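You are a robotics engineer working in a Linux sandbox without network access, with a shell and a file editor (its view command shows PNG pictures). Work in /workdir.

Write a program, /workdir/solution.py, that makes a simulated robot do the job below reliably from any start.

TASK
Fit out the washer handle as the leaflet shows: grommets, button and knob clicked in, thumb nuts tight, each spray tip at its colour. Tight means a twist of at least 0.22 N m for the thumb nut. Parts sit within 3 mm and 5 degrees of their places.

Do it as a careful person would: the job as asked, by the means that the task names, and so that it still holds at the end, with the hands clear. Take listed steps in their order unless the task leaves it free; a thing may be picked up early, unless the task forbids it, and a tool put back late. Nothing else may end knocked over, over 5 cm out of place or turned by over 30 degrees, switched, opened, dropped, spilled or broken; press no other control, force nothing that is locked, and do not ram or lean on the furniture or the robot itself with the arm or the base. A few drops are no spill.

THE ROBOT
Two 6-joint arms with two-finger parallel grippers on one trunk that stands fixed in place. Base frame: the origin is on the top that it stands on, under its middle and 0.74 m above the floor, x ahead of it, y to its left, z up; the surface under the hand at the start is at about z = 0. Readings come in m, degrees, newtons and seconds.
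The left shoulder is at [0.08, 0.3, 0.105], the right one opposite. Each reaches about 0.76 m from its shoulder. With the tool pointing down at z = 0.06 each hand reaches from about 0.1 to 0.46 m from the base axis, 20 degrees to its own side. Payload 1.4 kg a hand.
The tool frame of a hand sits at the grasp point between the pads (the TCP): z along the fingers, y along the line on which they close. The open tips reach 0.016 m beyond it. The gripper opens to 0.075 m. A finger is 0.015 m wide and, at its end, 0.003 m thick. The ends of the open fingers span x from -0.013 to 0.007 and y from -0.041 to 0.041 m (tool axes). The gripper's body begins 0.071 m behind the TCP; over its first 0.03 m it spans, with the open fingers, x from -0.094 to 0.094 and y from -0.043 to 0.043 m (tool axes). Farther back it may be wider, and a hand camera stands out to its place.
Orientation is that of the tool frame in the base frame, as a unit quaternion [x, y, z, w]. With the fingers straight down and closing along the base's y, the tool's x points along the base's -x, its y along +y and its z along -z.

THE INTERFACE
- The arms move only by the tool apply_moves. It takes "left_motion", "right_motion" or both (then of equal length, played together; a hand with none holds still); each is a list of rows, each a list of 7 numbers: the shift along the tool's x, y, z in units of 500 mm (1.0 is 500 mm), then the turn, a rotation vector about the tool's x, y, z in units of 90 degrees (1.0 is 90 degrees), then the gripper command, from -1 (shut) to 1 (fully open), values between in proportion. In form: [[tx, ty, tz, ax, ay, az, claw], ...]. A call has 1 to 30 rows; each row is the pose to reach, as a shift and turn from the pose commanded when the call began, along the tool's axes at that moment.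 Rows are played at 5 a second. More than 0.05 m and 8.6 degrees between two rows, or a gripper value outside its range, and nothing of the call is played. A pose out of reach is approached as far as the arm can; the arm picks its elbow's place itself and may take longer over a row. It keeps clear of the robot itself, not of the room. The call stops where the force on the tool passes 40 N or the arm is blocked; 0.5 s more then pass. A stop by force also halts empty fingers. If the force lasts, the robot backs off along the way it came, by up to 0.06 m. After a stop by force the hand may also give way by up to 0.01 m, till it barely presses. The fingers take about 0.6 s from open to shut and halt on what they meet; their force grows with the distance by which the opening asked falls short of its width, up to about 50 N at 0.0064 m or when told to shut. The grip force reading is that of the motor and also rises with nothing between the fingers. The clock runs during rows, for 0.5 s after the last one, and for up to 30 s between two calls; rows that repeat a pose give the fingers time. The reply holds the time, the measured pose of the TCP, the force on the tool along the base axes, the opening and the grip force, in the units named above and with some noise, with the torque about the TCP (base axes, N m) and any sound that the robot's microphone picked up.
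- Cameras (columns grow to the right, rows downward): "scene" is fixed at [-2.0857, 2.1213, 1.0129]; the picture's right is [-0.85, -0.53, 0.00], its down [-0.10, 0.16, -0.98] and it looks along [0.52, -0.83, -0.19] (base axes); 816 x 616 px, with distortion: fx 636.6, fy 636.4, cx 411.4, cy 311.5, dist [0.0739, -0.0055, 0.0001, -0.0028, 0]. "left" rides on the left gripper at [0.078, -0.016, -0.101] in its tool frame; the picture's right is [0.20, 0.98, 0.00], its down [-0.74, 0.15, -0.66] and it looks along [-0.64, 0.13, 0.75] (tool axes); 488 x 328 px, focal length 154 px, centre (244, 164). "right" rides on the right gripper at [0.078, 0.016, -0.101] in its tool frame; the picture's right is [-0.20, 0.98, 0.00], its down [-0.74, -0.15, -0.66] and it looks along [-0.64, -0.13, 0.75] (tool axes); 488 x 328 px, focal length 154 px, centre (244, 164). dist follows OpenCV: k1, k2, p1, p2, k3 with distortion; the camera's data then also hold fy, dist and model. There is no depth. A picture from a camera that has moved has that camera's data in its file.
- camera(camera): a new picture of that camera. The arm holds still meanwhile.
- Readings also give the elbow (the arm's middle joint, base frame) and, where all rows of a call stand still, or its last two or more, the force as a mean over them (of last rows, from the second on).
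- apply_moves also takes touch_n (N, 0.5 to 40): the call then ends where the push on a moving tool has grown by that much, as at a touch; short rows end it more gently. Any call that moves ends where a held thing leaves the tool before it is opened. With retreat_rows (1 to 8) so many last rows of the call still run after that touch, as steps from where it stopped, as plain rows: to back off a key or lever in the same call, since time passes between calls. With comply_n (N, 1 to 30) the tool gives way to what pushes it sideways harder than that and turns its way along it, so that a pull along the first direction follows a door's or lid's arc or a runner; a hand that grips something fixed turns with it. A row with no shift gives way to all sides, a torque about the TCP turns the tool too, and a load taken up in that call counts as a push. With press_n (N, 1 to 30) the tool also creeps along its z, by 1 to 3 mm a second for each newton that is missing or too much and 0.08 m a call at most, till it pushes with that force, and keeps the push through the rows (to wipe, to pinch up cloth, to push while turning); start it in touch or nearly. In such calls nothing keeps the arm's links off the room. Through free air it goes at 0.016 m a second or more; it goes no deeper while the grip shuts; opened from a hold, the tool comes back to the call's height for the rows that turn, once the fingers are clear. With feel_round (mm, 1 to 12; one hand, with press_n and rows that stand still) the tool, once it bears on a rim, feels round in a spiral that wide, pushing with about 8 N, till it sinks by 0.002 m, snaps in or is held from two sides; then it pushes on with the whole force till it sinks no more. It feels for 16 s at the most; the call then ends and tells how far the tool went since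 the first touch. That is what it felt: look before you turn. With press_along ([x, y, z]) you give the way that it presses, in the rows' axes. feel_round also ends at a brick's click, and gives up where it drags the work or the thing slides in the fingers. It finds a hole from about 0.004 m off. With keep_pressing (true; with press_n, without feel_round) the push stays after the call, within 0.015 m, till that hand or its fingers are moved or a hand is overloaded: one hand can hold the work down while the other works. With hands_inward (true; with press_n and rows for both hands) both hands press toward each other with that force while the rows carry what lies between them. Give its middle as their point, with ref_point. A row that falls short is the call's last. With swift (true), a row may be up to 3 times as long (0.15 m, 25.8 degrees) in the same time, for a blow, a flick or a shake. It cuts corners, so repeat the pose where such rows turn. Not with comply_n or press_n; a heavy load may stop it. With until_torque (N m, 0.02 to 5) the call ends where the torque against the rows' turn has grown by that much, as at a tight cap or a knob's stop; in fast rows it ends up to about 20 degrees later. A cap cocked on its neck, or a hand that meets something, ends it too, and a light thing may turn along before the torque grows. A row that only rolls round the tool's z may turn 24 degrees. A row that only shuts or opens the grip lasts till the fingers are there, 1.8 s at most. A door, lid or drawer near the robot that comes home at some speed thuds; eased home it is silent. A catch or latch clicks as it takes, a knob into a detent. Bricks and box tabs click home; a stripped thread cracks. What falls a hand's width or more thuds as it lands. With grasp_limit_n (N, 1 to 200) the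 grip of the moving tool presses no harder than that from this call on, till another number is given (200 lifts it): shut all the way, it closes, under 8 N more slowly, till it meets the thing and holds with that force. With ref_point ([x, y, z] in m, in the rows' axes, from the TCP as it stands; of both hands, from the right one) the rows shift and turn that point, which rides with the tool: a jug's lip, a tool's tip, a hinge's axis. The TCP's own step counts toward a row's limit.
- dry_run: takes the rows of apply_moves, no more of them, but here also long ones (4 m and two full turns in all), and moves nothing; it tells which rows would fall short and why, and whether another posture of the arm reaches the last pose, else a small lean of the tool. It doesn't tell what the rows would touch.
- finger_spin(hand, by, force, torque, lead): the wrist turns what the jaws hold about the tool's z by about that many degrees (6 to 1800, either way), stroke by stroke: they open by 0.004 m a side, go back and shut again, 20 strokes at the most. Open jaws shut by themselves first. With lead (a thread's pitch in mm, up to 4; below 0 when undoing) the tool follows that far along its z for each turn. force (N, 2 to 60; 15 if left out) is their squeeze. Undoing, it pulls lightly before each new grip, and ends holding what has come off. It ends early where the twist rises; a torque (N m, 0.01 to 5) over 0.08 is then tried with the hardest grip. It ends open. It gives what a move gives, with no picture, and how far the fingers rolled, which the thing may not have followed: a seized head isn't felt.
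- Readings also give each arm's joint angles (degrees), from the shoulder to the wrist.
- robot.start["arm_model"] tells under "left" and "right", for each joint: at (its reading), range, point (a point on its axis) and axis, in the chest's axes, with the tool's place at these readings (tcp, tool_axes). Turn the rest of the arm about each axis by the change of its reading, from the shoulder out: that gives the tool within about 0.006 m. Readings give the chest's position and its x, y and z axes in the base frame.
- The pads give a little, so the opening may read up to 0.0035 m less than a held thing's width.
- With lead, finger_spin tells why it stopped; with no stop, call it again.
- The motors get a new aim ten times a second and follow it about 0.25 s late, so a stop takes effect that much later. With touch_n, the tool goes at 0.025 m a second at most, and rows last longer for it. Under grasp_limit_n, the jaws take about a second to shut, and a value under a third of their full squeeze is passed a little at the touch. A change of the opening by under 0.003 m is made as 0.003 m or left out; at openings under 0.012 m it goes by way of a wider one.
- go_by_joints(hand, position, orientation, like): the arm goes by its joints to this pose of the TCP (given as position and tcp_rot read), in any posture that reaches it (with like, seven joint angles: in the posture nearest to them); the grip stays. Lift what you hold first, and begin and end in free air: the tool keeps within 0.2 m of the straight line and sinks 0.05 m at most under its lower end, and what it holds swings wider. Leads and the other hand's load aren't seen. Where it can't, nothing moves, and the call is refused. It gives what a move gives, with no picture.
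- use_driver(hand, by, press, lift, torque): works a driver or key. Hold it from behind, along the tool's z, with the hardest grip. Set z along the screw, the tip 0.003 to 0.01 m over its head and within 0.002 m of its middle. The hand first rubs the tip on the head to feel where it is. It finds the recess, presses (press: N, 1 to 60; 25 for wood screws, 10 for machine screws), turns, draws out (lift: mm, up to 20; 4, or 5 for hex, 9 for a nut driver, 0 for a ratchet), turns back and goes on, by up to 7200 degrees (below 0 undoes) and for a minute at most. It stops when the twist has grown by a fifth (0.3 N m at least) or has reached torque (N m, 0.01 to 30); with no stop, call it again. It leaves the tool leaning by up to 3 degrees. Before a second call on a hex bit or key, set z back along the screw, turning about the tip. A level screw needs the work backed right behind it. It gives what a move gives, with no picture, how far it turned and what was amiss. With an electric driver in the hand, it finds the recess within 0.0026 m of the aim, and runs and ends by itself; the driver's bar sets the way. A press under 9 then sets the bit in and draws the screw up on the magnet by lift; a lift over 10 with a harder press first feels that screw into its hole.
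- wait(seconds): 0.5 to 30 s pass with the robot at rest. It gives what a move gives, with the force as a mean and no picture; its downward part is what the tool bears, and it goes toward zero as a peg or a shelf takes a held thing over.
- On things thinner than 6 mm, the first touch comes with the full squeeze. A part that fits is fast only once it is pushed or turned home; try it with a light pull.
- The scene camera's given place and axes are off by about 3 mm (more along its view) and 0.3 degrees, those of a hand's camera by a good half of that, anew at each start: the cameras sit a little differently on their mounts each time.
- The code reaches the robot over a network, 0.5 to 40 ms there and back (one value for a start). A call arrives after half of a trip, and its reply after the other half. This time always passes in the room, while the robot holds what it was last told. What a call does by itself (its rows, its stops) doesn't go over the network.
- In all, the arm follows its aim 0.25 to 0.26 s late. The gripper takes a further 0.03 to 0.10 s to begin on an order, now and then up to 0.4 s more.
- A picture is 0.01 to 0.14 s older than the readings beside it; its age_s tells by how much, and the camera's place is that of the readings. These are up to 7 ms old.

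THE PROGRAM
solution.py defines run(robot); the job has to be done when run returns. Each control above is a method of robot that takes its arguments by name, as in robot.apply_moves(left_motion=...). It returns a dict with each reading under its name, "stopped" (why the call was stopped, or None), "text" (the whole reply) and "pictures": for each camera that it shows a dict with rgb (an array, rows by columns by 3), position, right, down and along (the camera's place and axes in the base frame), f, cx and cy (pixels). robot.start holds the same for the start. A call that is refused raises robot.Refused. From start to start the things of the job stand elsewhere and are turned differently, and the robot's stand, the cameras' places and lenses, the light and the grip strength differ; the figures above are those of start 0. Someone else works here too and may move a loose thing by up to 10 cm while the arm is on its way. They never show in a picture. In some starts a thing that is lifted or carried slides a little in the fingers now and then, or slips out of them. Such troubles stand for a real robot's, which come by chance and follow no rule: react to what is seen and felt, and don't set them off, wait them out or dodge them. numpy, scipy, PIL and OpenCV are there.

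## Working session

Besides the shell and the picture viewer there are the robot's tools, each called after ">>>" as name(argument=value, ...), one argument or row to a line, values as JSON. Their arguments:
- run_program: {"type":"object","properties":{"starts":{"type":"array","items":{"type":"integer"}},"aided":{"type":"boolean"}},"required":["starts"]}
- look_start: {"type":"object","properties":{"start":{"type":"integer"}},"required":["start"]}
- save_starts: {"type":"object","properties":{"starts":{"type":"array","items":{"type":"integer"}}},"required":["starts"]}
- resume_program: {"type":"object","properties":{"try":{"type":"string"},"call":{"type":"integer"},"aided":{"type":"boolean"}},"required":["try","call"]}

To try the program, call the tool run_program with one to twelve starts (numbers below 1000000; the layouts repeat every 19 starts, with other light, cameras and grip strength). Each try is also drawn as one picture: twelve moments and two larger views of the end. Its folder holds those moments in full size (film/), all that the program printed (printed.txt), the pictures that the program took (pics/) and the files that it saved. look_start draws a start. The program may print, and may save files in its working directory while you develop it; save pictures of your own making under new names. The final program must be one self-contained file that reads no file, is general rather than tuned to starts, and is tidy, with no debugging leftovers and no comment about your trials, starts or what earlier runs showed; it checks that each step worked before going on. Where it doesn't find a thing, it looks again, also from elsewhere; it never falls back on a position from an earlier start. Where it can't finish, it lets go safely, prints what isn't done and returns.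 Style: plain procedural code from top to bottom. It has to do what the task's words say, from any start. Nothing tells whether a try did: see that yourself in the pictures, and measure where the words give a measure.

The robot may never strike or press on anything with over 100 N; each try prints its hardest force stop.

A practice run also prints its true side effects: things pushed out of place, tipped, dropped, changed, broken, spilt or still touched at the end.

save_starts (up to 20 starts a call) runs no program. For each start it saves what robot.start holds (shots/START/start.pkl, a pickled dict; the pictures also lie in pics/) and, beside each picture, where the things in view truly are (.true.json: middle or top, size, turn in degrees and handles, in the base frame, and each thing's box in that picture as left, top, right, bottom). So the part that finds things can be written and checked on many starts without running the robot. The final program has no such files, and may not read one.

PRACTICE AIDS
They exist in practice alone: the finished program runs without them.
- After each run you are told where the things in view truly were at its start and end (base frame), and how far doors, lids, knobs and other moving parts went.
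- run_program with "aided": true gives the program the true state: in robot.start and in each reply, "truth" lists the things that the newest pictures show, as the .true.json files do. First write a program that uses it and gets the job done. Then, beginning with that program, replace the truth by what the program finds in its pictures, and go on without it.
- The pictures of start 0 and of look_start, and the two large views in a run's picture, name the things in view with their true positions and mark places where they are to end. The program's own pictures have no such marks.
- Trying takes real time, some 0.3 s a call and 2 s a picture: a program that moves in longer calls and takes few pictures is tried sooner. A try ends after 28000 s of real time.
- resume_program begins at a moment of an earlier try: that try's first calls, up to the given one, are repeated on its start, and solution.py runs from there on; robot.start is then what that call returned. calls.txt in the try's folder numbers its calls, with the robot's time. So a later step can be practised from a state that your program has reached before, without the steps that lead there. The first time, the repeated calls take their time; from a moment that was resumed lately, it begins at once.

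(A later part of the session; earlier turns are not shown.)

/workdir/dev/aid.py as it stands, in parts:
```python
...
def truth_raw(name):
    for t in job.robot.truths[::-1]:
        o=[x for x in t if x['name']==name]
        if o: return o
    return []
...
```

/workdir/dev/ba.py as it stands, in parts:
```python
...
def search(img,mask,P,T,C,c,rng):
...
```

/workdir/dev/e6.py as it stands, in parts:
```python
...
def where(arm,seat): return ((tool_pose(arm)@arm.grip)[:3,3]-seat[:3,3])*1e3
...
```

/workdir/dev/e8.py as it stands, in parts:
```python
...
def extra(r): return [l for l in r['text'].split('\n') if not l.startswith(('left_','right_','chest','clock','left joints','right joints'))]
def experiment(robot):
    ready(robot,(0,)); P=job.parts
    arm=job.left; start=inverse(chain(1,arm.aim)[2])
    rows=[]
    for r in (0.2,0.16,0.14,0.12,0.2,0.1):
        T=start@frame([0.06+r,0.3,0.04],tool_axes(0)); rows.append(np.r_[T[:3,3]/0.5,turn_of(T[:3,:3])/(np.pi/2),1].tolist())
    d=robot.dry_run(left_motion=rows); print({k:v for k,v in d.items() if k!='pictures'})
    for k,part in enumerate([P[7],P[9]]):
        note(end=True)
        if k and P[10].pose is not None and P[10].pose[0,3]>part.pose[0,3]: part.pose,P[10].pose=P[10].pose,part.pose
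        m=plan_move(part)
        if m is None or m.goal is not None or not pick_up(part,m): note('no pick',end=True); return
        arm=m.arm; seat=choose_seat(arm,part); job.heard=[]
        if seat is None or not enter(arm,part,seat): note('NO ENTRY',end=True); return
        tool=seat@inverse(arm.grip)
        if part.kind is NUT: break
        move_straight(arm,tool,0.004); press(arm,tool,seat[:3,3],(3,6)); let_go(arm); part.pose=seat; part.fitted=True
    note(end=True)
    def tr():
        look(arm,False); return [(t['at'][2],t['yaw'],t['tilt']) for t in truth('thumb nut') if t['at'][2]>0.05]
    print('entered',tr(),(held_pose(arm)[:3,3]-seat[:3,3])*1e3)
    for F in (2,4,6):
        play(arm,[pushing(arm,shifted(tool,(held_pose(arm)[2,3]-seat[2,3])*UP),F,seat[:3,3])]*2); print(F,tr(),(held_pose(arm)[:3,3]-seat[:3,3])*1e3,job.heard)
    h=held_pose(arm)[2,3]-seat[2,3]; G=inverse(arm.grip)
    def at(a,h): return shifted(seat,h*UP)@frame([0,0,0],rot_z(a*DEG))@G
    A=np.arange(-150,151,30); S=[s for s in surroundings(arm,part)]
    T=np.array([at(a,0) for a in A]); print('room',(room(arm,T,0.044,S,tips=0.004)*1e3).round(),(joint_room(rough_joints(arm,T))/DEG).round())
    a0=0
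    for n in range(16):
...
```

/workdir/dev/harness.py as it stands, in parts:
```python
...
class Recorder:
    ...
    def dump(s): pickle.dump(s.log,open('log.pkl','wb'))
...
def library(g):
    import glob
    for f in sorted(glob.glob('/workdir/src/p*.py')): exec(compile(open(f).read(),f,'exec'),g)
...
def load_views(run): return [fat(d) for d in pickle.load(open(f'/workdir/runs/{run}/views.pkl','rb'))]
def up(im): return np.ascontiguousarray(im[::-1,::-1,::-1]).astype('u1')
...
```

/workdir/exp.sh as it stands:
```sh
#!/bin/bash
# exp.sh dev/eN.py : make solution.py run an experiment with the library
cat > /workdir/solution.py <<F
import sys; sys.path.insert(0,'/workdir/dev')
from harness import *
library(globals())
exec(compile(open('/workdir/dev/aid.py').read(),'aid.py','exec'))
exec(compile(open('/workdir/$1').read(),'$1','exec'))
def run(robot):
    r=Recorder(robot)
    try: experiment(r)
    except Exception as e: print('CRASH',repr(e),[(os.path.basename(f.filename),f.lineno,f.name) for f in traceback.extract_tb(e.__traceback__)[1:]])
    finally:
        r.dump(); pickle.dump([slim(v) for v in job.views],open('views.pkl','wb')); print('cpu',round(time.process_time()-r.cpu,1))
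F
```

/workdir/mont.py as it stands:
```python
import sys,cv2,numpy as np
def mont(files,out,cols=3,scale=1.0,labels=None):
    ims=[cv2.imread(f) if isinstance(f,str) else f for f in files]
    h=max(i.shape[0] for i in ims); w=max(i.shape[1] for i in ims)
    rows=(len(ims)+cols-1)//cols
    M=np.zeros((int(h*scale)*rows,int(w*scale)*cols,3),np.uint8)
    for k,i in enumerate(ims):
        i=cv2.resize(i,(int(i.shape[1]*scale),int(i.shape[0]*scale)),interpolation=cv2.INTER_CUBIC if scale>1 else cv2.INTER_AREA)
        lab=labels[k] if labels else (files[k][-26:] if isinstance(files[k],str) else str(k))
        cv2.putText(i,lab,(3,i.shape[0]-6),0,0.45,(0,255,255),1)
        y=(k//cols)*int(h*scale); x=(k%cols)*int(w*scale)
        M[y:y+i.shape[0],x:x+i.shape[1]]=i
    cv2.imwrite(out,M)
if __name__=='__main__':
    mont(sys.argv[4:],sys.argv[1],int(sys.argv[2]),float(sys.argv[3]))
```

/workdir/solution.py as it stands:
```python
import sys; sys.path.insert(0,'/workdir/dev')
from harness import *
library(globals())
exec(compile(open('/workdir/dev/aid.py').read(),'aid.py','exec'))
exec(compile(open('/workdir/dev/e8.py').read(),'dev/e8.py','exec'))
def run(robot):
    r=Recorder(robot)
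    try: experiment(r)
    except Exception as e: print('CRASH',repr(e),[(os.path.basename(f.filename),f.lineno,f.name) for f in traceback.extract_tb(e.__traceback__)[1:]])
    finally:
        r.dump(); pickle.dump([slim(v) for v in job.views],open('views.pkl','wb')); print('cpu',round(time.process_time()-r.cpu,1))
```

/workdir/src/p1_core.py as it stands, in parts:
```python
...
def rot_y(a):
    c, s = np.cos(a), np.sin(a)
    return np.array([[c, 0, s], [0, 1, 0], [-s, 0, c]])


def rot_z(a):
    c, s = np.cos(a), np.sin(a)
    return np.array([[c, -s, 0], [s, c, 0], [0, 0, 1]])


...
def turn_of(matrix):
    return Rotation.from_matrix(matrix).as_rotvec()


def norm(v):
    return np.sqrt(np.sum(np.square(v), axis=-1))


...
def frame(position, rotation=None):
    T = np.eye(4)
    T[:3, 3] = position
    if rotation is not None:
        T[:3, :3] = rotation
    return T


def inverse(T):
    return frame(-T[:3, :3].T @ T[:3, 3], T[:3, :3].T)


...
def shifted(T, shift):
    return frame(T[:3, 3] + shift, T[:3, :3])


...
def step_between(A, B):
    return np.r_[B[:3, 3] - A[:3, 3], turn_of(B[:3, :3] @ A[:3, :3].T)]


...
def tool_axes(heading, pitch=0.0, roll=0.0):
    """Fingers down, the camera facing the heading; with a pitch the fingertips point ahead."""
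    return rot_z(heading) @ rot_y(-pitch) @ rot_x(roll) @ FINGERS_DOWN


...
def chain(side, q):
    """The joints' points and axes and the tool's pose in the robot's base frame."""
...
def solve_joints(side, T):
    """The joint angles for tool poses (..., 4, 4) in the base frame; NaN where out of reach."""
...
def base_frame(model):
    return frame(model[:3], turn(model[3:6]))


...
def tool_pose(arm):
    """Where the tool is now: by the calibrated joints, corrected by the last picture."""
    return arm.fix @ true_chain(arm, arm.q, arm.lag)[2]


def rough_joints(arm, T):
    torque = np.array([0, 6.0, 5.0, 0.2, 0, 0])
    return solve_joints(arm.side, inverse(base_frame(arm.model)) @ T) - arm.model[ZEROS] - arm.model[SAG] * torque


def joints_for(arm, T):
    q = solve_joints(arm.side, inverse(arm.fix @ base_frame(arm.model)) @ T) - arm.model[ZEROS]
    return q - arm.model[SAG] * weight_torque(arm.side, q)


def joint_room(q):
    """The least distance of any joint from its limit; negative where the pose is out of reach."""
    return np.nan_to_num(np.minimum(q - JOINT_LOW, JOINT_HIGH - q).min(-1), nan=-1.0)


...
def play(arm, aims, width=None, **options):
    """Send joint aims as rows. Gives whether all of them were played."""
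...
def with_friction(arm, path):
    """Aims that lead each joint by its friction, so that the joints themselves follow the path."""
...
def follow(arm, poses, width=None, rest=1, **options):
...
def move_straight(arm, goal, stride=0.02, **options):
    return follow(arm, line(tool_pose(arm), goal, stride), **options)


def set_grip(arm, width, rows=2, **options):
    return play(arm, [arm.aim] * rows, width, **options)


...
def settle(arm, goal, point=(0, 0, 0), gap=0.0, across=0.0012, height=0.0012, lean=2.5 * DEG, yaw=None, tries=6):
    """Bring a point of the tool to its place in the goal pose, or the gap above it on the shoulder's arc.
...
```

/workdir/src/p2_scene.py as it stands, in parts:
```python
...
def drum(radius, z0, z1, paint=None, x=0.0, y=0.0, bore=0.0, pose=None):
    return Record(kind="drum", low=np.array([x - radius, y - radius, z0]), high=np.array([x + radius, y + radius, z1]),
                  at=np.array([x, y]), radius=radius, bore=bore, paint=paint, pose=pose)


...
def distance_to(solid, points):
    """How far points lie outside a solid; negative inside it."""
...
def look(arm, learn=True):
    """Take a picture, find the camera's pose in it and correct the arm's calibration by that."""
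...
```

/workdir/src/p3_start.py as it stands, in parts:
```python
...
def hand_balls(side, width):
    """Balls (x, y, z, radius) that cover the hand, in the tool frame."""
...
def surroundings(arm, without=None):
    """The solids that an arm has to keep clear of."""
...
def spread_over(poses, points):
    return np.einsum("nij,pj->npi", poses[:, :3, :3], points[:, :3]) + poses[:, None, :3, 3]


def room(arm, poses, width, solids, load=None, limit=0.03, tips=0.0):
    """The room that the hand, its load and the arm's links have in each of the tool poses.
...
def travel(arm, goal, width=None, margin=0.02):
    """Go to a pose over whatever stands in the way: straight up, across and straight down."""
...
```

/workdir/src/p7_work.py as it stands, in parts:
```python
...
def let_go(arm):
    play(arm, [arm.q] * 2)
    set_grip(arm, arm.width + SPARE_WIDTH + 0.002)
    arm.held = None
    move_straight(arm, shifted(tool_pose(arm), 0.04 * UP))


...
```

>>> run_program(
  starts=[3,9],
  aided=true,
)

```text
start 3: the program ran to its end; ended at 139 s after 81 calls; force stops 0; side effects: none; picture: runs/016_start3/film.png
truly, at the start (base frame, m): washer handle middle [0.339, -0.01, 0.037], turned -90.0 degrees; spray tip middle [0.296, -0.327, 0.032], turned 86.0 degrees; spray tip middle [0.41, -0.35, 0.033], turned -90.0 degrees; spray tip middle [0.36, -0.35, 0.033], turned -90.0 degrees; hose hook middle [0.253, 0.25, 0.04], turned -90.0 degrees; gun holder middle [0.403, 0.249, 0.038], turned 84.0 degrees; tip cleaner middle [0.383, -0.387, 0.033], turned 9.0 degrees; grommet middle [0.335, -0.27, 0.02], turned -90.0 degrees; grommet middle [0.395, -0.27, 0.02], turned -90.0 degrees; grommet middle [0.455, -0.27, 0.02], turned -90.0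 degrees; thumb nut middle [0.15, 0.276, 0.009], turned 175.0 degrees; thumb nut middle [0.29, 0.33, 0.021], turned -90.0 degrees; stop button middle [0.31, 0.418, 0.024], turned -35.0 degrees; soap knob middle [0.425, 0.381, 0.021], turned -4.0 degrees; orange t-shirt middle [0.616, -0.384, 0.046], its own corners (two of the hem, then the upper outer ends) [[0.518, -0.341, 0.002], [0.55, -0.36, 0.001], [0.52, -0.424, 0.03], [0.52, -0.409, 0.004]], the middle of its top edge [0.675, -0.405, 0.079], 12% lying open; handle board middle [0.335, -0.01, 0.016], turned -90.0 degrees
truly, at the end (base frame, m): washer handle middle [0.339, -0.01, 0.037], turned -90.0 degrees; spray tip middle [0.3, -0.307, 0.023], turned -176.0 degrees; spray tip middle [0.41, -0.35, 0.033], turned -90.0 degrees; spray tip middle [0.36, -0.35, 0.033], turned -90.0 degrees; spray tip middle [0.26, -0.35, 0.033], turned -90.0 degrees; hose hook middle [0.287, 0.135, 0.074], turned -90.0 degrees; gun holder middle [0.403, 0.249, 0.038], turned 84.0 degrees; tip cleaner middle [0.383, -0.387, 0.033], turned 9.0 degrees; grommet middle [0.335, -0.27, 0.02], turned -90.0 degrees; grommet middle [0.395, -0.27, 0.02], turned -90.0 degrees; grommet middle [0.455, -0.27, 0.02], turned -90.0 degrees; thumb nut middle [0.15, 0.276, 0.009], turned 175.0 degrees; thumb nut middle [0.236, 0.374, 0.021], turned -83.0 degrees; stop button middle [0.31, 0.418, 0.024], turned -35.0 degrees; soap knob middle [0.425, 0.381, 0.021], turned -4.0 degrees; blue tray middle [0.195, 0.43, -0.196], turned -90.0 degrees
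 [{'name': 'washer handle', 'centre': [0.339, -0.01, 0.037], 'size': [0.414, 0.287, 0.061], 'yaw': -90.0, 'tilt': 0, 'foot_top_z': [0.006, 0.067]}, {'name': 'spray tip', 'centre': [0.296, -0.327, 0.032], 'size': [0.021, 0.021, 0.034], 'yaw': 86.0, 'tilt': 10, 'foot_top_z': [0.013, 0.05]}, {'name': 'spray tip', 'centre': [0.185, -0.302, 0.029], 'size': [0.021, 0.021, 0.034], 'yaw': 92.0, 'tilt': 0, 'foot_top_z': [0.012, 0.046]}, {'name': 'spray tip', 'centre': [0.36, -0.35, 0.033], 'size': [0.021, 0.021, 0.034], 'yaw': -90.0, 'tilt': 0, 'foot_top_z': [0.016, 0.05]}, {'name': 'spray tip', 'centre': [0.26, -0.35, 0.033], 'size': [0.021, 0.021, 0.034], 'yaw': -90.0, 'tilt': 0, 'foot_top_z': [0.016, 0.05]}, {'name': 'hose hook', 'centre': [0.253, 0.25, 0.04], 'size': [0.032, 0.102, 0.055], 'yaw': -90.0, 'tilt': 0, 'foot_top_z': [0.012, 0.067]}, {'name': 'gun holder', 'centre': [0.403, 0.249, 0.038], 'size': [0.044, 0.082, 0.052], 'yaw': 84.0, 'tilt': 0, 'foot_top_z': [0.012, 0.064]}, {'name': 'grommet', 'centre': [0.155, -0.237, 0.008], 'size': [0.027, 0.027, 0.015], 'yaw': 156.0, 'tilt': 0, 'foot_top_z': [0.0, 0.015]}, {'name': 'grommet', 'centre': [0.275, -0.282, 0.02], 'size': [0.027, 0.027, 0.015], 'yaw': 22.0, 'tilt': 0, 'foot_top_z': [0.012, 0.027]}, {'name': 'grommet', 'centre': [0.395, -0.27, 0.02], 'size': [0.027, 0.027, 0.015], 'yaw': -90.0, 'tilt': 0, 'foot_top_z': [0.012, 0.027]}, {'name': 'grommet', 'centre': [0.455, -0.27, 0.02], 'size': [0.027, 0.027, 0.015], 'yaw': -90.0, 'tilt': 0, 'foot_top_z': [0.012, 0.027]}, {'name': 'thumb nut', 'centre': [0.15, 0.276, 0.009], 'size': [0.034, 0.034, 0.018], 'yaw': 175.0, 'tilt': 0, 'foot_top_z': [0.0, 0.018]}, {'name': 'thumb nut', 'centre': [0.29, 0.33, 0.021], 'size': [0.034, 0.034, 0.018], 'yaw': -90.0, 'tilt': 0, 'foot_top_z':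 [0.012, 0.03]}, {'name': 'stop button', 'centre': [0.31, 0.418, 0.024], 'size': [0.027, 0.027, 0.024], 'yaw': -35.0, 'tilt': 0, 'foot_top_z': [0.012, 0.036]}, {'name': 'soap knob', 'centre': [0.425, 0.381, 0.021], 'size': [0.03, 0.03, 0.018], 'yaw': -4.0, 'tilt': 0, 'foot_top_z': [0.012, 0.03]}, {'name': 'handle board', 'centre': [0.335, -0.01, 0.016], 'size': [0.86, 0.32, 0.032], 'yaw': -90.0, 'tilt': 0, 'foot_top_z': [0.0, 0.032]}]}
pick hose hook left 0.89 [0.5 0.4 -0.7] e [-1.6 -0.6 -1.8] w31.2 hand 0.89 [-0.5 -0.3 -0.4] [-0.2 0.2 0.1] hand 0.94 [0.1 0.0 -0.5] [0.2 0.4 0.0] enter 0.2 [-0.6 0.3 -7.1] tilt2.3 3:-0.4 6:-0.5
pick thumb nut left 0.00 [0.0 0.0 0.0] no pick
cpu 6.2

start 9: the program ran to its end; ended at 354 s after 243 calls; force stops 0; side effects: none; picture: runs/016_start9/film.png
truly, at the start (base frame, m): washer handle middle [0.339, 0.09, 0.037], turned -90.0 degrees; spray tip middle [0.339, -0.213, 0.029], turned -75.0 degrees; spray tip middle [0.451, -0.22, 0.029], turned 19.0 degrees; spray tip middle [0.36, -0.25, 0.033], turned -90.0 degrees; hose hook middle [0.253, 0.35, 0.04], turned -90.0 degrees; gun holder middle [0.279, 0.511, 0.038], turned -71.0 degrees; tip cleaner middle [0.368, -0.294, 0.033], turned 150.0 degrees; grommet middle [0.32, -0.165, 0.02], turned 114.0 degrees; grommet middle [0.395, -0.196, 0.02], turned -22.0 degrees; grommet middle [0.479, -0.156, 0.02], turned -36.0 degrees; thumb nut middle [0.238, 0.435, 0.021], turned 24.0 degrees; thumb nut middle [0.344, 0.438, 0.021], turned -108.0 degrees; stop button middle [0.392, 0.419, 0.024], turned -93.0 degrees; soap knob middle [0.45, 0.34, 0.021], turned -35.0 degrees; orange t-shirt middle [0.616, -0.284, 0.046], its own corners (two of the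 hem, then the upper outer ends) [[0.518, -0.241, 0.002], [0.55, -0.26, 0.001], [0.52, -0.324, 0.03], [0.52, -0.309, 0.004]], the middle of its top edge [0.675, -0.305, 0.079], 12% lying open; handle board middle [0.335, 0.09, 0.016], turned -90.0 degrees
truly, at the end (base frame, m): washer handle middle [0.367, 0.323, 0.037], turned 0.0 degrees; spray tip middle [0.339, -0.213, 0.029], turned -75.0 degrees; spray tip middle [0.451, -0.22, 0.029], turned 19.0 degrees; spray tip middle [0.217, -0.288, 0.029], turned -48.0 degrees; spray tip middle [0.36, -0.25, 0.033], turned -90.0 degrees; spray tip middle [0.26, -0.25, 0.033], turned -90.0 degrees; hose hook middle [0.222, 0.272, 0.074], turned 1.0 degrees; gun holder middle [0.279, 0.511, 0.038], turned -71.0 degrees; tip cleaner middle [0.368, -0.294, 0.033], turned 150.0 degrees; grommet middle [0.165, -0.198, 0.01], turned 70.0 degrees; grommet middle [0.275, -0.17, 0.02], turned -90.0 degrees; grommet middle [0.32, -0.165, 0.02], turned 114.0 degrees; thumb nut middle [0.164, 0.45, 0.014], turned -97.0 degrees; thumb nut middle [0.222, 0.24, 0.066], turned -33.0 degrees; stop button middle [0.377, 0.478, 0.026], turned -164.0 degrees; soap knob middle [0.457, 0.379, 0.021], turned -88.0 degrees
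nd 0.84 [0.4 0.1 -0.6] [-0.0 -1.2 0.1] hand 0.80 [0.2 0.1 -0.2] [0.1 0.2 -0.1] enter 0.2 [-1.8 0.1 -5.9] tilt1.9
entered [(np.float64(0.069), -150.0, 0)] [-1.1209  0.21    6.8648]
2 [(np.float64(0.069), -150.0, 0)] [-0.8877  0.1943  6.6207] []
4 [(np.float64(0.069), -150.0, 0)] [-0.8573  0.189   6.5763] []
6 [(np.float64(0.069), -150.0, 0)] [-0.8416  0.2027  6.5068] []
room [ 8.  8.  7.  5. -1. 10. -1.  6.  8.  8.  8.] [ -6.  21.  22.  23.  23.  23.  23.  23.  22.  -9. -47.]
0 -1.7/0.10 -1.8/0.09 [-0.7 -0.3  7.5] w32.4 [(np.float64(0.069), 150.0, 0)] [] []
   back [-2.1 -1.8  0.3] 1 -1.3/0.10 -1.4/0.09 -1.7/0.10 -2.0/0.08 [-1.6  0.8  5.7] w32.4 [(np.float64(0.068), 31.0, 0)] [] []
   back [-1.5 -0.9  0.4] 2 -1.4/0.10 -1.4/0.14 -1.3/0.07 -1.4/0.09 [-0.6  0.1  5.4] w32.4 [(np.float64(0.068), -88.0, 0)] [] []
   back [-2.4 -3.1 -0.3] 3 -1.7/0.09 -1.4/0.09 -1.7/0.05 -1.6/0.09 [-2.2  2.8  4.7] w32.4 [(np.float64(0.068), 152.0, 0)] [] []
   back [-1.6 -0.6 -0.4] 4 -1.9/0.05 -1.8/0.08 -1.7/0.11 -1.6/0.10 [ 0.2 -0.9  4.4] w32.4 [(np.float64(0.067), 33.0, 0)] [] []
   back [-0.9 -4.3  0.5] 5 -2.0/0.09 -1.7/0.13 -1.7/0.11 -1.8/0.08 [-1.9  2.5  4.2] w32.4 [(np.float64(0.067), -85.0, 0)] [] []
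   back [-1.9 -1.7  0.7] 6 -1.2/0.08 -1.4/0.08 -1.1/0.09 -1.0/0.10 [-0.5  0.6  4.5] w32.4 [(np.float64(0.067), 154.0, 0)] [] []
   back [-2.9 -3.8  1. ] 7 -1.5/0.08 -1.7/0.09 -1.8/0.12 -1.6/0.09 [-3.2  3.   4.7] w32.4 [(np.float64(0.066), 35.0, 0)] [] []
   back [19.5 15.5  5.5] 8 0.0/-0.07 -1.1/0.06 -0.7/0.06 -0.7/0.06 [-2.2  1.   1.6] w0.0 [(np.float64(0.066), 81.0, 0)] [] []
   back [ 2.5  5.3 -0.8] 9 -0.9/0.05 -0.9/0.05 -0.6/0.05 -0.8/0.05 [-0.   0.5  0.8] w0.0 [(np.float64(0.066), 66.0, 0)] [] []
   back [ 2.2  5.4 -0.5] 10 -0.8/0.08 -0.8/0.03 -1.0/0.03 -1.0/0.03 [-2.   0.3  1.4] w0.0 [(np.float64(0.066), 58.0, 0)] [] []
   back [ 1.4  6.2 -0.8] 11 -1.1/0.08 -0.8/0.07 -0.7/0.04 -0.7/0.05 [0.2 0.5 1.6] w0.0 [(np.float64(0.066), 40.0, 0)] [] []
   back [ 1.9  5.5 -0.4] 12 -0.8/0.05 -0.8/0.02 -1.0/0.06 -0.9/0.04 [-1.8  0.8  0.9] w0.0 [(np.float64(0.066), 32.0, 0)] [] []
   back [ 1.6  6.5 -0.9] 13 -0.9/0.06 -0.8/0.02 -0.7/0.05 -0.9/0.02 [-2.5  1.5  2.1] w0.0 [(np.float64(0.066), 11.0, 0)] [] []
   back [ 2.6  6.  -0.6] 14 -0.9/0.04 -0.9/0.02 -0.8/0.07 -1.2/0.01 [-0.6 -0.6  1.4] w0.0 [(np.float64(0.066), -11.0, 0)] [] []
   back [ 1.4  5.9 -1.1] 15 -1.0/0.08 -1.0/0.04 -0.8/0.06 -0.8/0.05 [0.  0.8 1.5] w0.0 [(np.float64(0.066), -25.0, 0)] [] []
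   back [ 1.6  6.4 -0.8] cpu 18.2
```

```bash
cd /workdir/dev; python3 - <<'E'
from harness import *; library(globals())
L=pickle.load(open('/workdir/runs/016_start9/log.pkl','rb'))
for i,(n,k,r) in enumerate(L):
    if n=='dry_run': print({a:b for a,b in r.items() if a not in('pictures','truth')})
V=load_views('016_start9')
print([(v.handle[0]['centre'][:2],v.handle[0]['yaw']) for v in V[-17:]])
mont([up(v.image) for v in V[-11:-5]],'/tmp/m.png',3)
E
```

```text
{'stopped': None, 'text': "left hand would fall short: row 3, 4, 6 (row 3: the arm would meet the robot's body; short by 0.017 m and 0.0 degrees; no clear posture reaches the last pose from here; it does with the tool turned by [0.0, 30.0, 0.0] degrees about the base axes)", 'left hand would fall short': "row 3, 4, 6 (row 3: the arm would meet the robot's body; short by 0.017 m and 0.0 degrees; no clear posture reaches the last pose from here; it does with the tool turned by [0.0, 30.0, 0.0] degrees about the base axes)"}
[([0.339, 0.09], -90.0), ([0.367, 0.323], 0.0), ([0.367, 0.323], 0.0), ([0.367, 0.323], 0.0), ([0.367, 0.323], 0.0), ([0.367, 0.323], 0.0), ([0.367, 0.323], 0.0), ([0.367, 0.323], 0.0), ([0.367, 0.323], 0.0), ([0.367, 0.323], 0.0), ([0.367, 0.323], 0.0), ([0.367, 0.323], 0.0), ([0.367, 0.323], 0.0), ([0.367, 0.323], 0.0), ([0.367, 0.323], 0.0), ([0.367, 0.323], 0.0), ([0.367, 0.323], 0.0)]
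```

View /tmp/m.png

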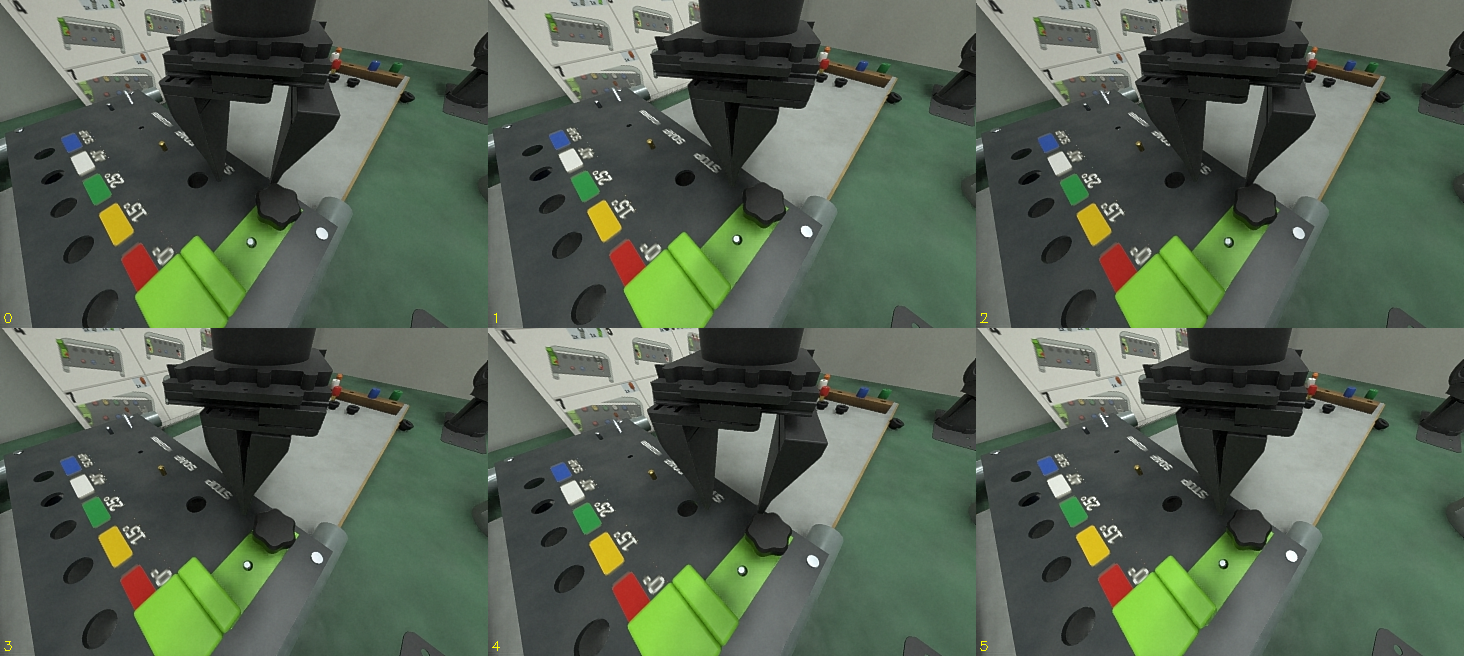

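```bash
cd /workdir/dev; python3 - <<'E'
from harness import *; library(globals())
L=pickle.load(open('/workdir/runs/016_start9/log.pkl','rb'))
V=load_views('016_start9'); c=V[-17].call
print([v.call for v in V[-18:]],len(V))
for i,(n,k,r) in list(enumerate(L)):
    t=r.get('truth'); t=(t['things'] if isinstance(t,dict) else t) or []
    h=[(x['centre'],x['yaw']) for x in t if x['name']=='washer handle']
    if h and h[0][1]!=-90: break
print(i)
for i,(n,k,r) in list(enumerate(L))[i-12:i+3]:
    if n=='camera': print(i,'cam'); continue
    print(i,n,len(k.get('left_motion',[])),r.get('clock'),r.get('stopped'),r.get('left_position'),r.get('left_ft_force'),r.get('left_joint angles'),r.get('left_gripper_width'), [l for l in r['text'].split('\n') if not l.startswith(('left_','right_','chest','clock','left joints'))][:2])
E
```

```text
[166, 168, 176, 178, 185, 187, 194, 196, 203, 205, 212, 214, 221, 223, 230, 232, 239, 241] 60
169
157 cam
158 apply_moves 2 234.0 None [0.2574, 0.2316, 0.0778] [-0.7, 0.9, -1.7] [26.6, -5.1, 0.0, 120.4, 65.1, 90.2, -36.9] 0.0443 []
159 cam
160 apply_moves 18 238.2 None [0.2529, 0.2319, 0.0782] [3.5, -0.7, 1.2] [6.7, -11.0, 0.0, 125.5, 65.0, 87.9, 62.9] 0.0443 []
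161 apply_moves 2 239.1 None [0.2525, 0.2314, 0.078] [0.8, -0.1, -0.3] [6.8, -10.9, 0.0, 125.5, 65.1, 87.9, 63.2] 0.0324 []
162 apply_moves 6 240.9 None [0.2529, 0.233, 0.0774] [-3.2, 1.1, 0.7] [10.4, -5.9, 0.0, 121.4, 65.2, 88.5, 37.4] 0.0324 []
163 apply_moves 5 242.4 None [0.2537, 0.2339, 0.0773] [-3.4, -1.0, -0.8] [15.7, -3.2, 0.0, 118.9, 65.5, 89.4, 12.8] 0.0324 []
164 apply_moves 5 243.9 None [0.2555, 0.2336, 0.0775] [-2.8, -0.6, -0.3] [21.3, -2.5, 0.0, 118.2, 65.7, 90.2, -11.4] 0.0324 []
165 apply_moves 5 245.4 None [0.2566, 0.233, 0.0779] [1.7, -2.2, 2.7] [26.7, -4.9, 0.0, 120.3, 65.4, 90.9, -36.2] 0.0324 []
166 cam
167 apply_moves 2 246.4 None [0.2564, 0.2335, 0.0772] [-0.2, -0.4, 1.3] [26.8, -4.9, 0.0, 120.4, 65.4, 90.9, -36.6] 0.0443 []
168 cam
169 apply_moves 18 250.6 None [0.2742, 0.2498, 0.082] [4.9, -0.8, 10.0] [6.9, -11.6, 0.0, 124.0, 61.3, 94.2, 55.9] 0.0443 []
170 apply_moves 3 251.8 None [0.2351, 0.2543, 0.0791] [-6.8, 0.9, -1.9] [7.2, -11.6, 0.0, 125.2, 68.9, 94.2, 54.5] 0.0295 []
171 apply_moves 6 253.7 stopped in row 5 (left hand): the held thing left the tool; the commanded pose is now the measured one [0.2573, 0.2349, 0.0733] [0.4, 0.2, 0.0] [9.9, -5.9, 0.0, 122.1, 63.6, 89.1, 38.7] 0.0 ['stopped in row 5 (left hand): the held thing left the tool; the commanded pose is now the measured one']
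```

View /workdir/runs/016_start9/film.png

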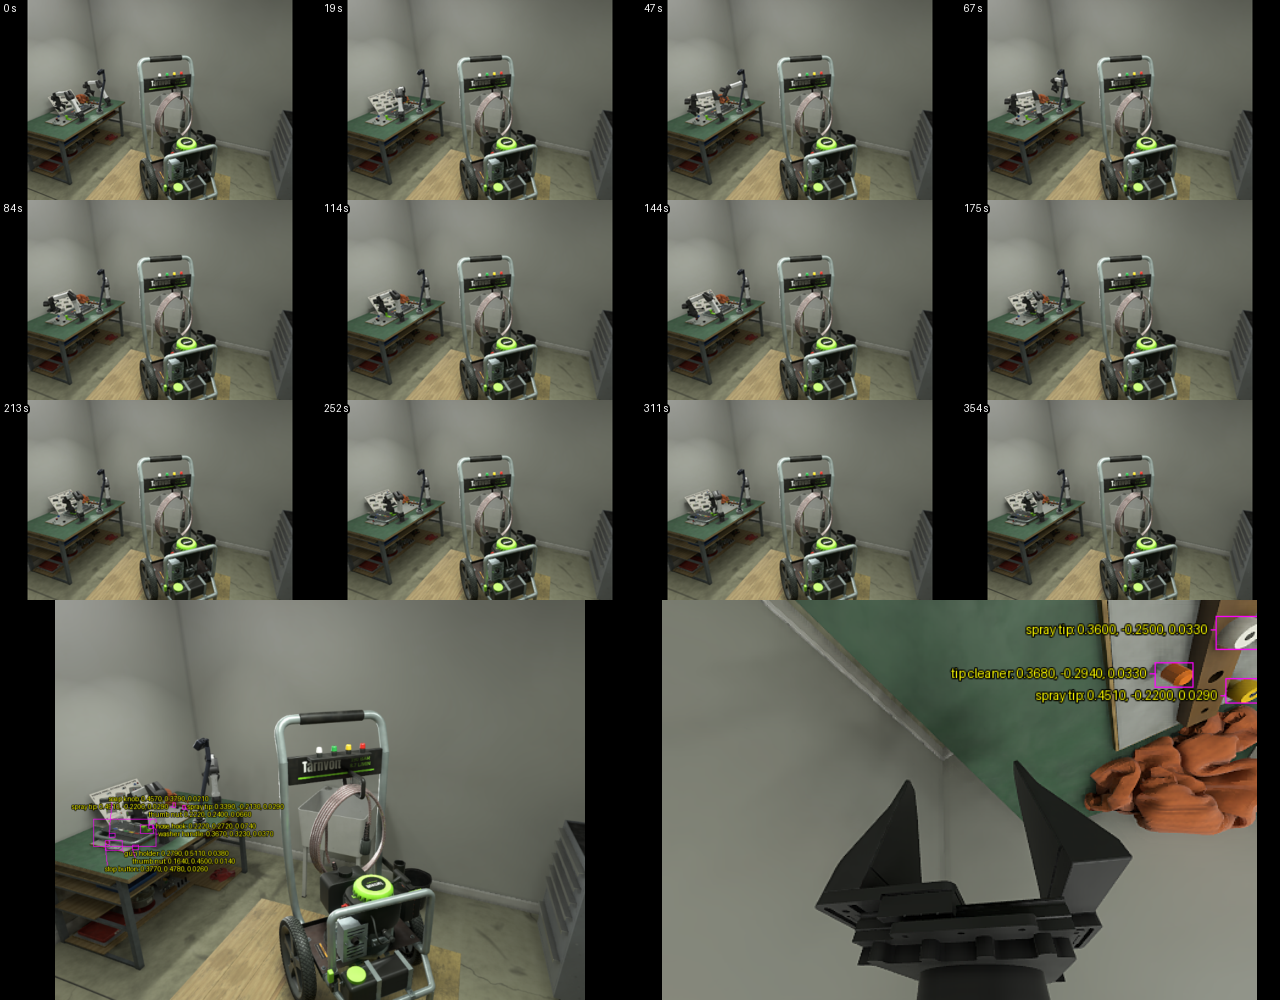

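```bash
cd /workdir
python3 - <<'E'
s=open('/workdir/dev/e8.py').read()
a=s.index("    arm=job.left; start=")
b=s.index("    for k,part in enumerate([P[7],P[9]])")
s=s[:a]+'''    arm=job.left
    if robot.start['left_position'][2]>0 and truth_raw('washer handle')[0]['centre'][1]>0.085 and truth_raw('washer handle')[0]['centre'][1]<0.095:
        use(arm); travel(arm,base_frame(arm.model)@frame([0.33,0.3,0.16],tool_axes(0))); start=inverse(chain(1,arm.aim)[2]); D=[]
        for b,j,p,z in itertools.product((-70,-35,0,50),(-100,-50,0,50,100),(-45,-30,-15,0,15,30),(0.02,0.07,0.14)):
            TT=[frame([0.06,0.3,0],rot_z(b*DEG))@frame([r,0,z],rot_y(-p*DEG)@rot_z(j*DEG)@FINGERS_DOWN) for r in np.arange(0.32,0.04,-0.01)]
            rows=[np.r_[T[:3,3]/0.5,turn_of(T[:3,:3])/(np.pi/2),0].tolist() for T in [start@T for T in TT]]
            try: D.append((b,j,p,z,TT,robot.r.dry_run(left_motion=rows)['text']))
            except robot.Refused as e: D.append((b,j,p,z,TT,'REF '+str(e)))
        pickle.dump(D,open('dry.pkl','wb'))
'''+s[b:]
a=s.index("    print('entered'")
s=s[:a]+'''    let_go(arm); part.pose=seat; h=0.006
    def at(a,h): 
        R=rot_z(a*DEG+yaw0)@rot_y(-15*DEG)@FINGERS_DOWN
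        return frame(seat[:3,3]+(h+0.012)*UP-R@[0,0,0.011],R)
    yaw0=np.arctan2(seat[1,0],seat[0,0])+np.pi/2; yaw0=(yaw0+30*DEG)%(60*DEG)-30*DEG
    A=np.arange(-150,151,30); S=[s for s in surroundings(arm,part)]
    T=np.array([at(a,0) for a in A]); print(round(yaw0/DEG),'room',(room(arm,T,0.046,S,tips=0.004)*1e3).round(),(joint_room(rough_joints(arm,T))/DEG).round())
    set_grip(arm,0.046); travel(arm,shifted(at(60,h),0.03*UP)); look(arm); move_straight(arm,at(60,h)); settle(arm,at(60,h))
    def lag(): return step_between(chain(1,arm.q)[2],chain(1,arm.aim)[2])[5]/DEG
    for n in range(22):
        out=[]; e=step_between(at(60,h),tool_pose(arm))[:3]*1e3; play(arm,[arm.q]*2,0.0); w=arm.width
        for a1 in np.arange(30,-61,-30):
            path=[joints_for(arm,at(a,h)) for a in np.linspace(a1+30,a1,5)[1:]]
            aims=with_friction(arm,path); play(arm,aims+aims[-1:]); out.append('%.1f/%.2f'%(lag(),job.reply[arm.name+'_torque'][2]))
            if abs(lag())>3.2: break
        t=tr()
        if n%3==0 or n>15: print(n,e.round(),*out,(step_between(at(a1,h),tool_pose(arm))[:3]*1e3).round(),'w%.1f'%(w*1e3),'%.3f %d'%t[0][:2],*job.heard)
        if abs(lag())>3.2:
            for k in range(12):
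                a1-=1; aims=[arm.aim+joints_for(arm,at(a1,h))-joints_for(arm,at(a1+1,h))]; ok=play(arm,aims*2); t=tr()
                print('  %.1f/%.2f w%.1f'%(lag(),job.reply[arm.name+'_torque'][2],arm.width*1e3),*job.heard,t[0][1],truth_raw('washer handle')[0]['yaw'])
                if not ok or 'crack' in job.heard: break
            break
        play(arm,[arm.q]*2,0.046); h=max(h-0.00033,0)
        follow(arm,[at(a,h) for a in np.linspace(-60,60,17)[1:]])
'''
open('/workdir/dev/e8.py','w').write(s)
E
./exp.sh dev/e8.py
```

```text
(no output)
```

>>> run_program(
  starts=[9],
  aided=true,
)

```text
start 9: the program ran to its end; ended at 390 s after 632 calls; force stops 0; side effects: pan nut1 is still touched; picture: runs/017_start9/film.png
truly, at the start (base frame, m): washer handle middle [0.339, 0.09, 0.037], turned -90.0 degrees; spray tip middle [0.339, -0.213, 0.029], turned -75.0 degrees; spray tip middle [0.451, -0.22, 0.029], turned 19.0 degrees; spray tip middle [0.36, -0.25, 0.033], turned -90.0 degrees; hose hook middle [0.253, 0.35, 0.04], turned -90.0 degrees; gun holder middle [0.279, 0.511, 0.038], turned -71.0 degrees; tip cleaner middle [0.368, -0.294, 0.033], turned 150.0 degrees; grommet middle [0.32, -0.165, 0.02], turned 114.0 degrees; grommet middle [0.395, -0.196, 0.02], turned -22.0 degrees; grommet middle [0.479, -0.156, 0.02], turned -36.0 degrees; thumb nut middle [0.238, 0.435, 0.021], turned 24.0 degrees; thumb nut middle [0.344, 0.438, 0.021], turned -108.0 degrees; stop button middle [0.392, 0.419, 0.024], turned -93.0 degrees; soap knob middle [0.45, 0.34, 0.021], turned -35.0 degrees; orange t-shirt middle [0.616, -0.284, 0.046], its own corners (two of the hem, then the upper outer ends) [[0.518, -0.241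, 0.002], [0.55, -0.26, 0.001], [0.52, -0.324, 0.03], [0.52, -0.309, 0.004]], the middle of its top edge [0.675, -0.305, 0.079], 12% lying open; handle board middle [0.335, 0.09, 0.016], turned -90.0 degrees
truly, at the end (base frame, m): washer handle middle [0.338, 0.091, 0.037], turned -90.0 degrees; spray tip middle [0.451, -0.22, 0.029], turned 19.0 degrees; spray tip middle [0.36, -0.25, 0.033], turned -90.0 degrees; hose hook middle [0.287, 0.237, 0.073], turned -90.0 degrees; gun holder middle [0.279, 0.512, 0.038], turned -71.0 degrees; tip cleaner middle [0.368, -0.294, 0.033], turned 150.0 degrees; grommet middle [0.479, -0.156, 0.02], turned -36.0 degrees; thumb nut middle [0.238, 0.435, 0.021], turned 24.0 degrees; thumb nut middle [0.255, 0.237, 0.063], turned 164.0 degrees; stop button middle [0.392, 0.419, 0.024], turned -93.0 degrees; soap knob middle [0.45, 0.34, 0.021], turned -36.0 degrees; handle board middle [0.335, 0.09, 0.016], turned -90.0 degrees; folded orange t-shirt middle [0.193, -0.321, -0.17], turned -179.0 degrees; handle panel leaflet middle [0.616, 0.067, 0.133], turned -88.0 degrees; dish middle [0.11, -0.035, -0.179], turned -180.0 degrees; folded orange t-shirt middle [0.198, -0.315, -0.189], turned 179.0 degrees
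pick hose hook left 0.91 [0.5 0.3 -0.4] e [-1.9 -0.5 -3.3] w31.0 hand 0.92 [0.0 -0.2 -0.6] [-0.2 -0.2 -0.0] hand 0.89 [-0.1 -0.1 -0.2] [-0.2 0.5 -0.1] enter 0.8 [-1.3 0.4 -8.6] tilt2.6 3:-0.5 6:-1.0
pick thumb nut left 0.87 [-0.5 -0.4 0.5] e [-1.9 0.5 -2.4] w32.4 hand 0.84 [0.1 0.1 -0.8] [-0.0 -1.6 0.1] hand 0.81 [0.1 -0.0 0.1] [0.0 0.3 -0.1] enter 0.2 [-1.5 0.5 -6.0] tilt2.0
-30 room [12.  9.  9.  9.  9.  9. 12.  9.  9.  9.  9.] [-50. -21.  10.  24.  30.  34.  33.  29.  22.   9. -21.]
0 [-0.  0. -1.] -1.3/0.12 -0.6/0.09 -0.7/0.09 -0.6/0.09 [-0. -2. -3.] w32.4 0.069 90
3 [-1.  0. -2.] -0.6/0.10 -1.2/0.07 -0.6/0.09 -0.6/0.11 [-1. -1. -2.] w32.4 0.068 90
6 [-1.  1. -1.] -1.0/0.09 -0.9/0.10 -0.8/0.10 -0.5/0.12 [-1.  0. -1.] w32.4 0.067 88
9 [-2.  1. -2.] -0.8/0.12 -1.0/0.12 -0.8/0.08 -0.5/0.13 [-0.  0. -3.] w32.4 0.066 86
12 [-1.  1. -2.] -0.7/0.08 -0.8/0.11 -0.7/0.10 -0.5/0.05 [-1.  1. -3.] w32.4 0.065 84
15 [-2.  1. -2.] -0.9/0.16 -0.9/0.08 -0.8/0.08 -0.8/0.08 [-0.  1. -3.] w32.0 0.064 81
16 [-2. -0. -2.] -1.0/0.08 -1.0/0.10 -1.0/0.08 -1.2/0.11 [-1.  2. -3.] w32.0 0.063 -39
17 [-2.  1. -3.] -1.1/0.08 -0.8/0.06 -0.9/0.09 -1.4/0.29 [-2.  2. -3.] w32.0 0.063 -160
18 [-2.  1. -2.] -4.6/0.72 [-1.  0. -3.] w32.0 0.063 174
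  -4.5/0.76 w32.0 173.0 -90.0
  -4.8/0.77 w32.0 172.0 -90.0
  -4.9/0.75 w32.0 171.0 -90.0
  -5.1/0.82 w32.0 171.0 -90.0
  -5.0/0.78 w32.0 170.0 -90.0
  -5.2/0.79 w32.0 169.0 -90.0
  -5.2/0.86 w32.0 168.0 -90.0
  -5.4/0.85 w32.0 167.0 -90.0
  -5.5/0.86 w32.0 167.0 -90.0
  -5.8/0.85 w32.0 166.0 -90.0
  -5.8/0.92 w32.0 165.0 -90.0
  -5.8/0.91 w32.0 164.0 -90.0
cpu 9.3
```

```bash
cd /workdir/dev; cat > dr.py <<'E'
from harness import *; library(globals())
D=pickle.load(open('/workdir/runs/017_start9/dry.pkl','rb'))
from collections import Counter
R=[];C=Counter()
for b,j,p,z,TT,t in D:
    m=re.search(r'row ([\d, ]+) \(row (\d+): ([^;]*)',t)
    if not m: C[t[:40]]+=1; R.append((b,j,p,z,TT,len(TT),'ok')); continue
    C[m.group(3)]+=1; R.append((b,j,p,z,TT,int(m.group(2))-1,m.group(3)))
if __name__=='__main__':
    print(C)
    for b in (-70,0):
      for z in (0.02,0.14):
        print('b',b,'z',z)
        for p in (-45,-30,-15,0,15,30):
            print('  ',p,[('%d%s'%(32-k,'B' if 'body' in w else 'j' if 'joint' in w else '?')) for b_,j,p_,z_,TT,k,w in R if (b_,p_,z_)==(b,p,z)])
E
python3 dr.py
```

```text
Counter({"the arm would meet the robot's body": 189, 'joint 4 at its end (1 is at the shoulder)': 171})
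b -70 z 0.02
   -45 ['32j', '32j', '32j', '32j', '32j']
   -30 ['32j', '32j', '32j', '32j', '32j']
   -15 ['15B', '14B', '13B', '10B', '14B']
   0 ['16B', '15B', '16B', '11B', '16B']
   15 ['18B', '16B', '19B', '11B', '17B']
   30 ['20B', '18B', '23B', '12B', '19B']
b -70 z 0.14
   -45 ['32j', '32j', '32j', '32j', '32j']
   -30 ['32j', '32j', '32j', '32j', '32j']
   -15 ['32j', '32j', '32j', '32j', '32j']
   0 ['12j', '9j', '8j', '9j', '12j']
   15 ['9j', '9B', '6B', '9B', '9j']
   30 ['11B', '9B', '10B', '9B', '10j']
b 0 z 0.02
   -45 ['32j', '32j', '32j', '32j', '32j']
   -30 ['32j', '32j', '32j', '32j', '32j']
   -15 ['11B', '8B', '13B', '8B', '11B']
   0 ['12B', '11B', '16B', '10B', '13B']
   15 ['13B', '14B', '19B', '11B', '13B']
   30 ['15B', '16B', '20B', '12B', '15B']
b 0 z 0.14
   -45 ['32j', '32j', '32j', '32j', '32j']
   -30 ['32j', '32j', '32j', '32j', '32j']
   -15 ['32j', '32j', '32j', '32j', '32j']
   0 ['12j', '9j', '8j', '9j', '12j']
   15 ['9j', '9B', '6B', '9B', '9j']
   30 ['11B', '9B', '9B', '9B', '10j']
```

```bash
cd /workdir/dev; cat > dr2.py <<'E'
from dr import *
from scipy.optimize import differential_evolution as de
B=[r for r in R if 'body' in r[6] and r[5]>1]
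T=np.array([r[4] for r in B]); K=np.array([r[5] for r in B]); n=len(B); P=T.reshape(-1,4,4)
q=np.nan_to_num(solve_joints(1,P)); hand=hand_balls(1,0.0375); balls=spread_over(P,hand)
out=np.c_[np.cos(q[:,0]),np.sin(q[:,0]),0*q[:,0]]; sh=[0.06,0.3,0.105]+0.02*out; up=np.sin(q[:,1:2])*out+np.cos(q[:,1:2])*UP
al=np.clip(np.sum((balls-sh[:,None])*up[:,None],-1),0,UPPER_ARM); du=norm(balls-sh[:,None]-al[...,None]*up[:,None])-hand[:,3]
def first(x):
    rc,ru,hx,hy,hz,rb=x; extra=np.zeros(len(hand)); extra[-2]=rc
    g=np.minimum((du-extra).min(1)-ru,(distance_to(box(0.06-hx,0.06+hx,0.3-hy,0.3+hy,0,hz),balls)-hand[:,3]-extra).min(1))
    g=np.minimum(g,(distance_to(drum(rb,0,0.1,x=0.06,y=0.3),balls)-hand[:,3]-extra).min(1)).reshape(n,-1)
    return np.where((g<0).any(1),(g<0).argmax(1),28)
def cost(x):
    d=first(x)-K; return np.sum(np.where(d>0,6*d,-d))
r=de(cost,[(0,0.05),(0.02,0.07),(0.03,0.12),(0.03,0.15),(0.01,0.12),(0.03,0.1)],maxiter=18,popsize=7,seed=1,polish=False)
print(r.x,r.fun); d=first(r.x)-K; print(sorted(Counter(d.tolist()).items())); print([(B[i][:4],int(d[i])) for i in np.argsort(-d)[:6]],[(B[i][:4],int(d[i])) for i in np.argsort(d)[:6]])
E
time python3 dr2.py
```

```text
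[0.0002 0.059  0.0568 0.1228 0.0566 0.0449] 372.0
[(-8, 5), (-7, 3), (-5, 3), (-4, 6), (-3, 13), (-2, 42), (-1, 41), (0, 58), (1, 18)]
[((-70, -100, 30, 0.02), 1), ((-70, -100, 30, 0.14), 1), ((-35, -100, 30, 0.14), 1), ((-35, -100, 15, 0.07), 1), ((-35, -100, 0, 0.02), 1), ((0, -100, -15, 0.02), 1)] [((-70, 0, 15, 0.14), -8), ((0, 0, 30, 0.14), -8), ((0, 0, 15, 0.14), -8), ((-35, 0, 15, 0.14), -8), ((50, 0, 15, 0.14), -8), ((-35, 0, 30, 0.14), -7)]
real	1m55.749s
user	1m48.806s
sys	0m6.845s
```

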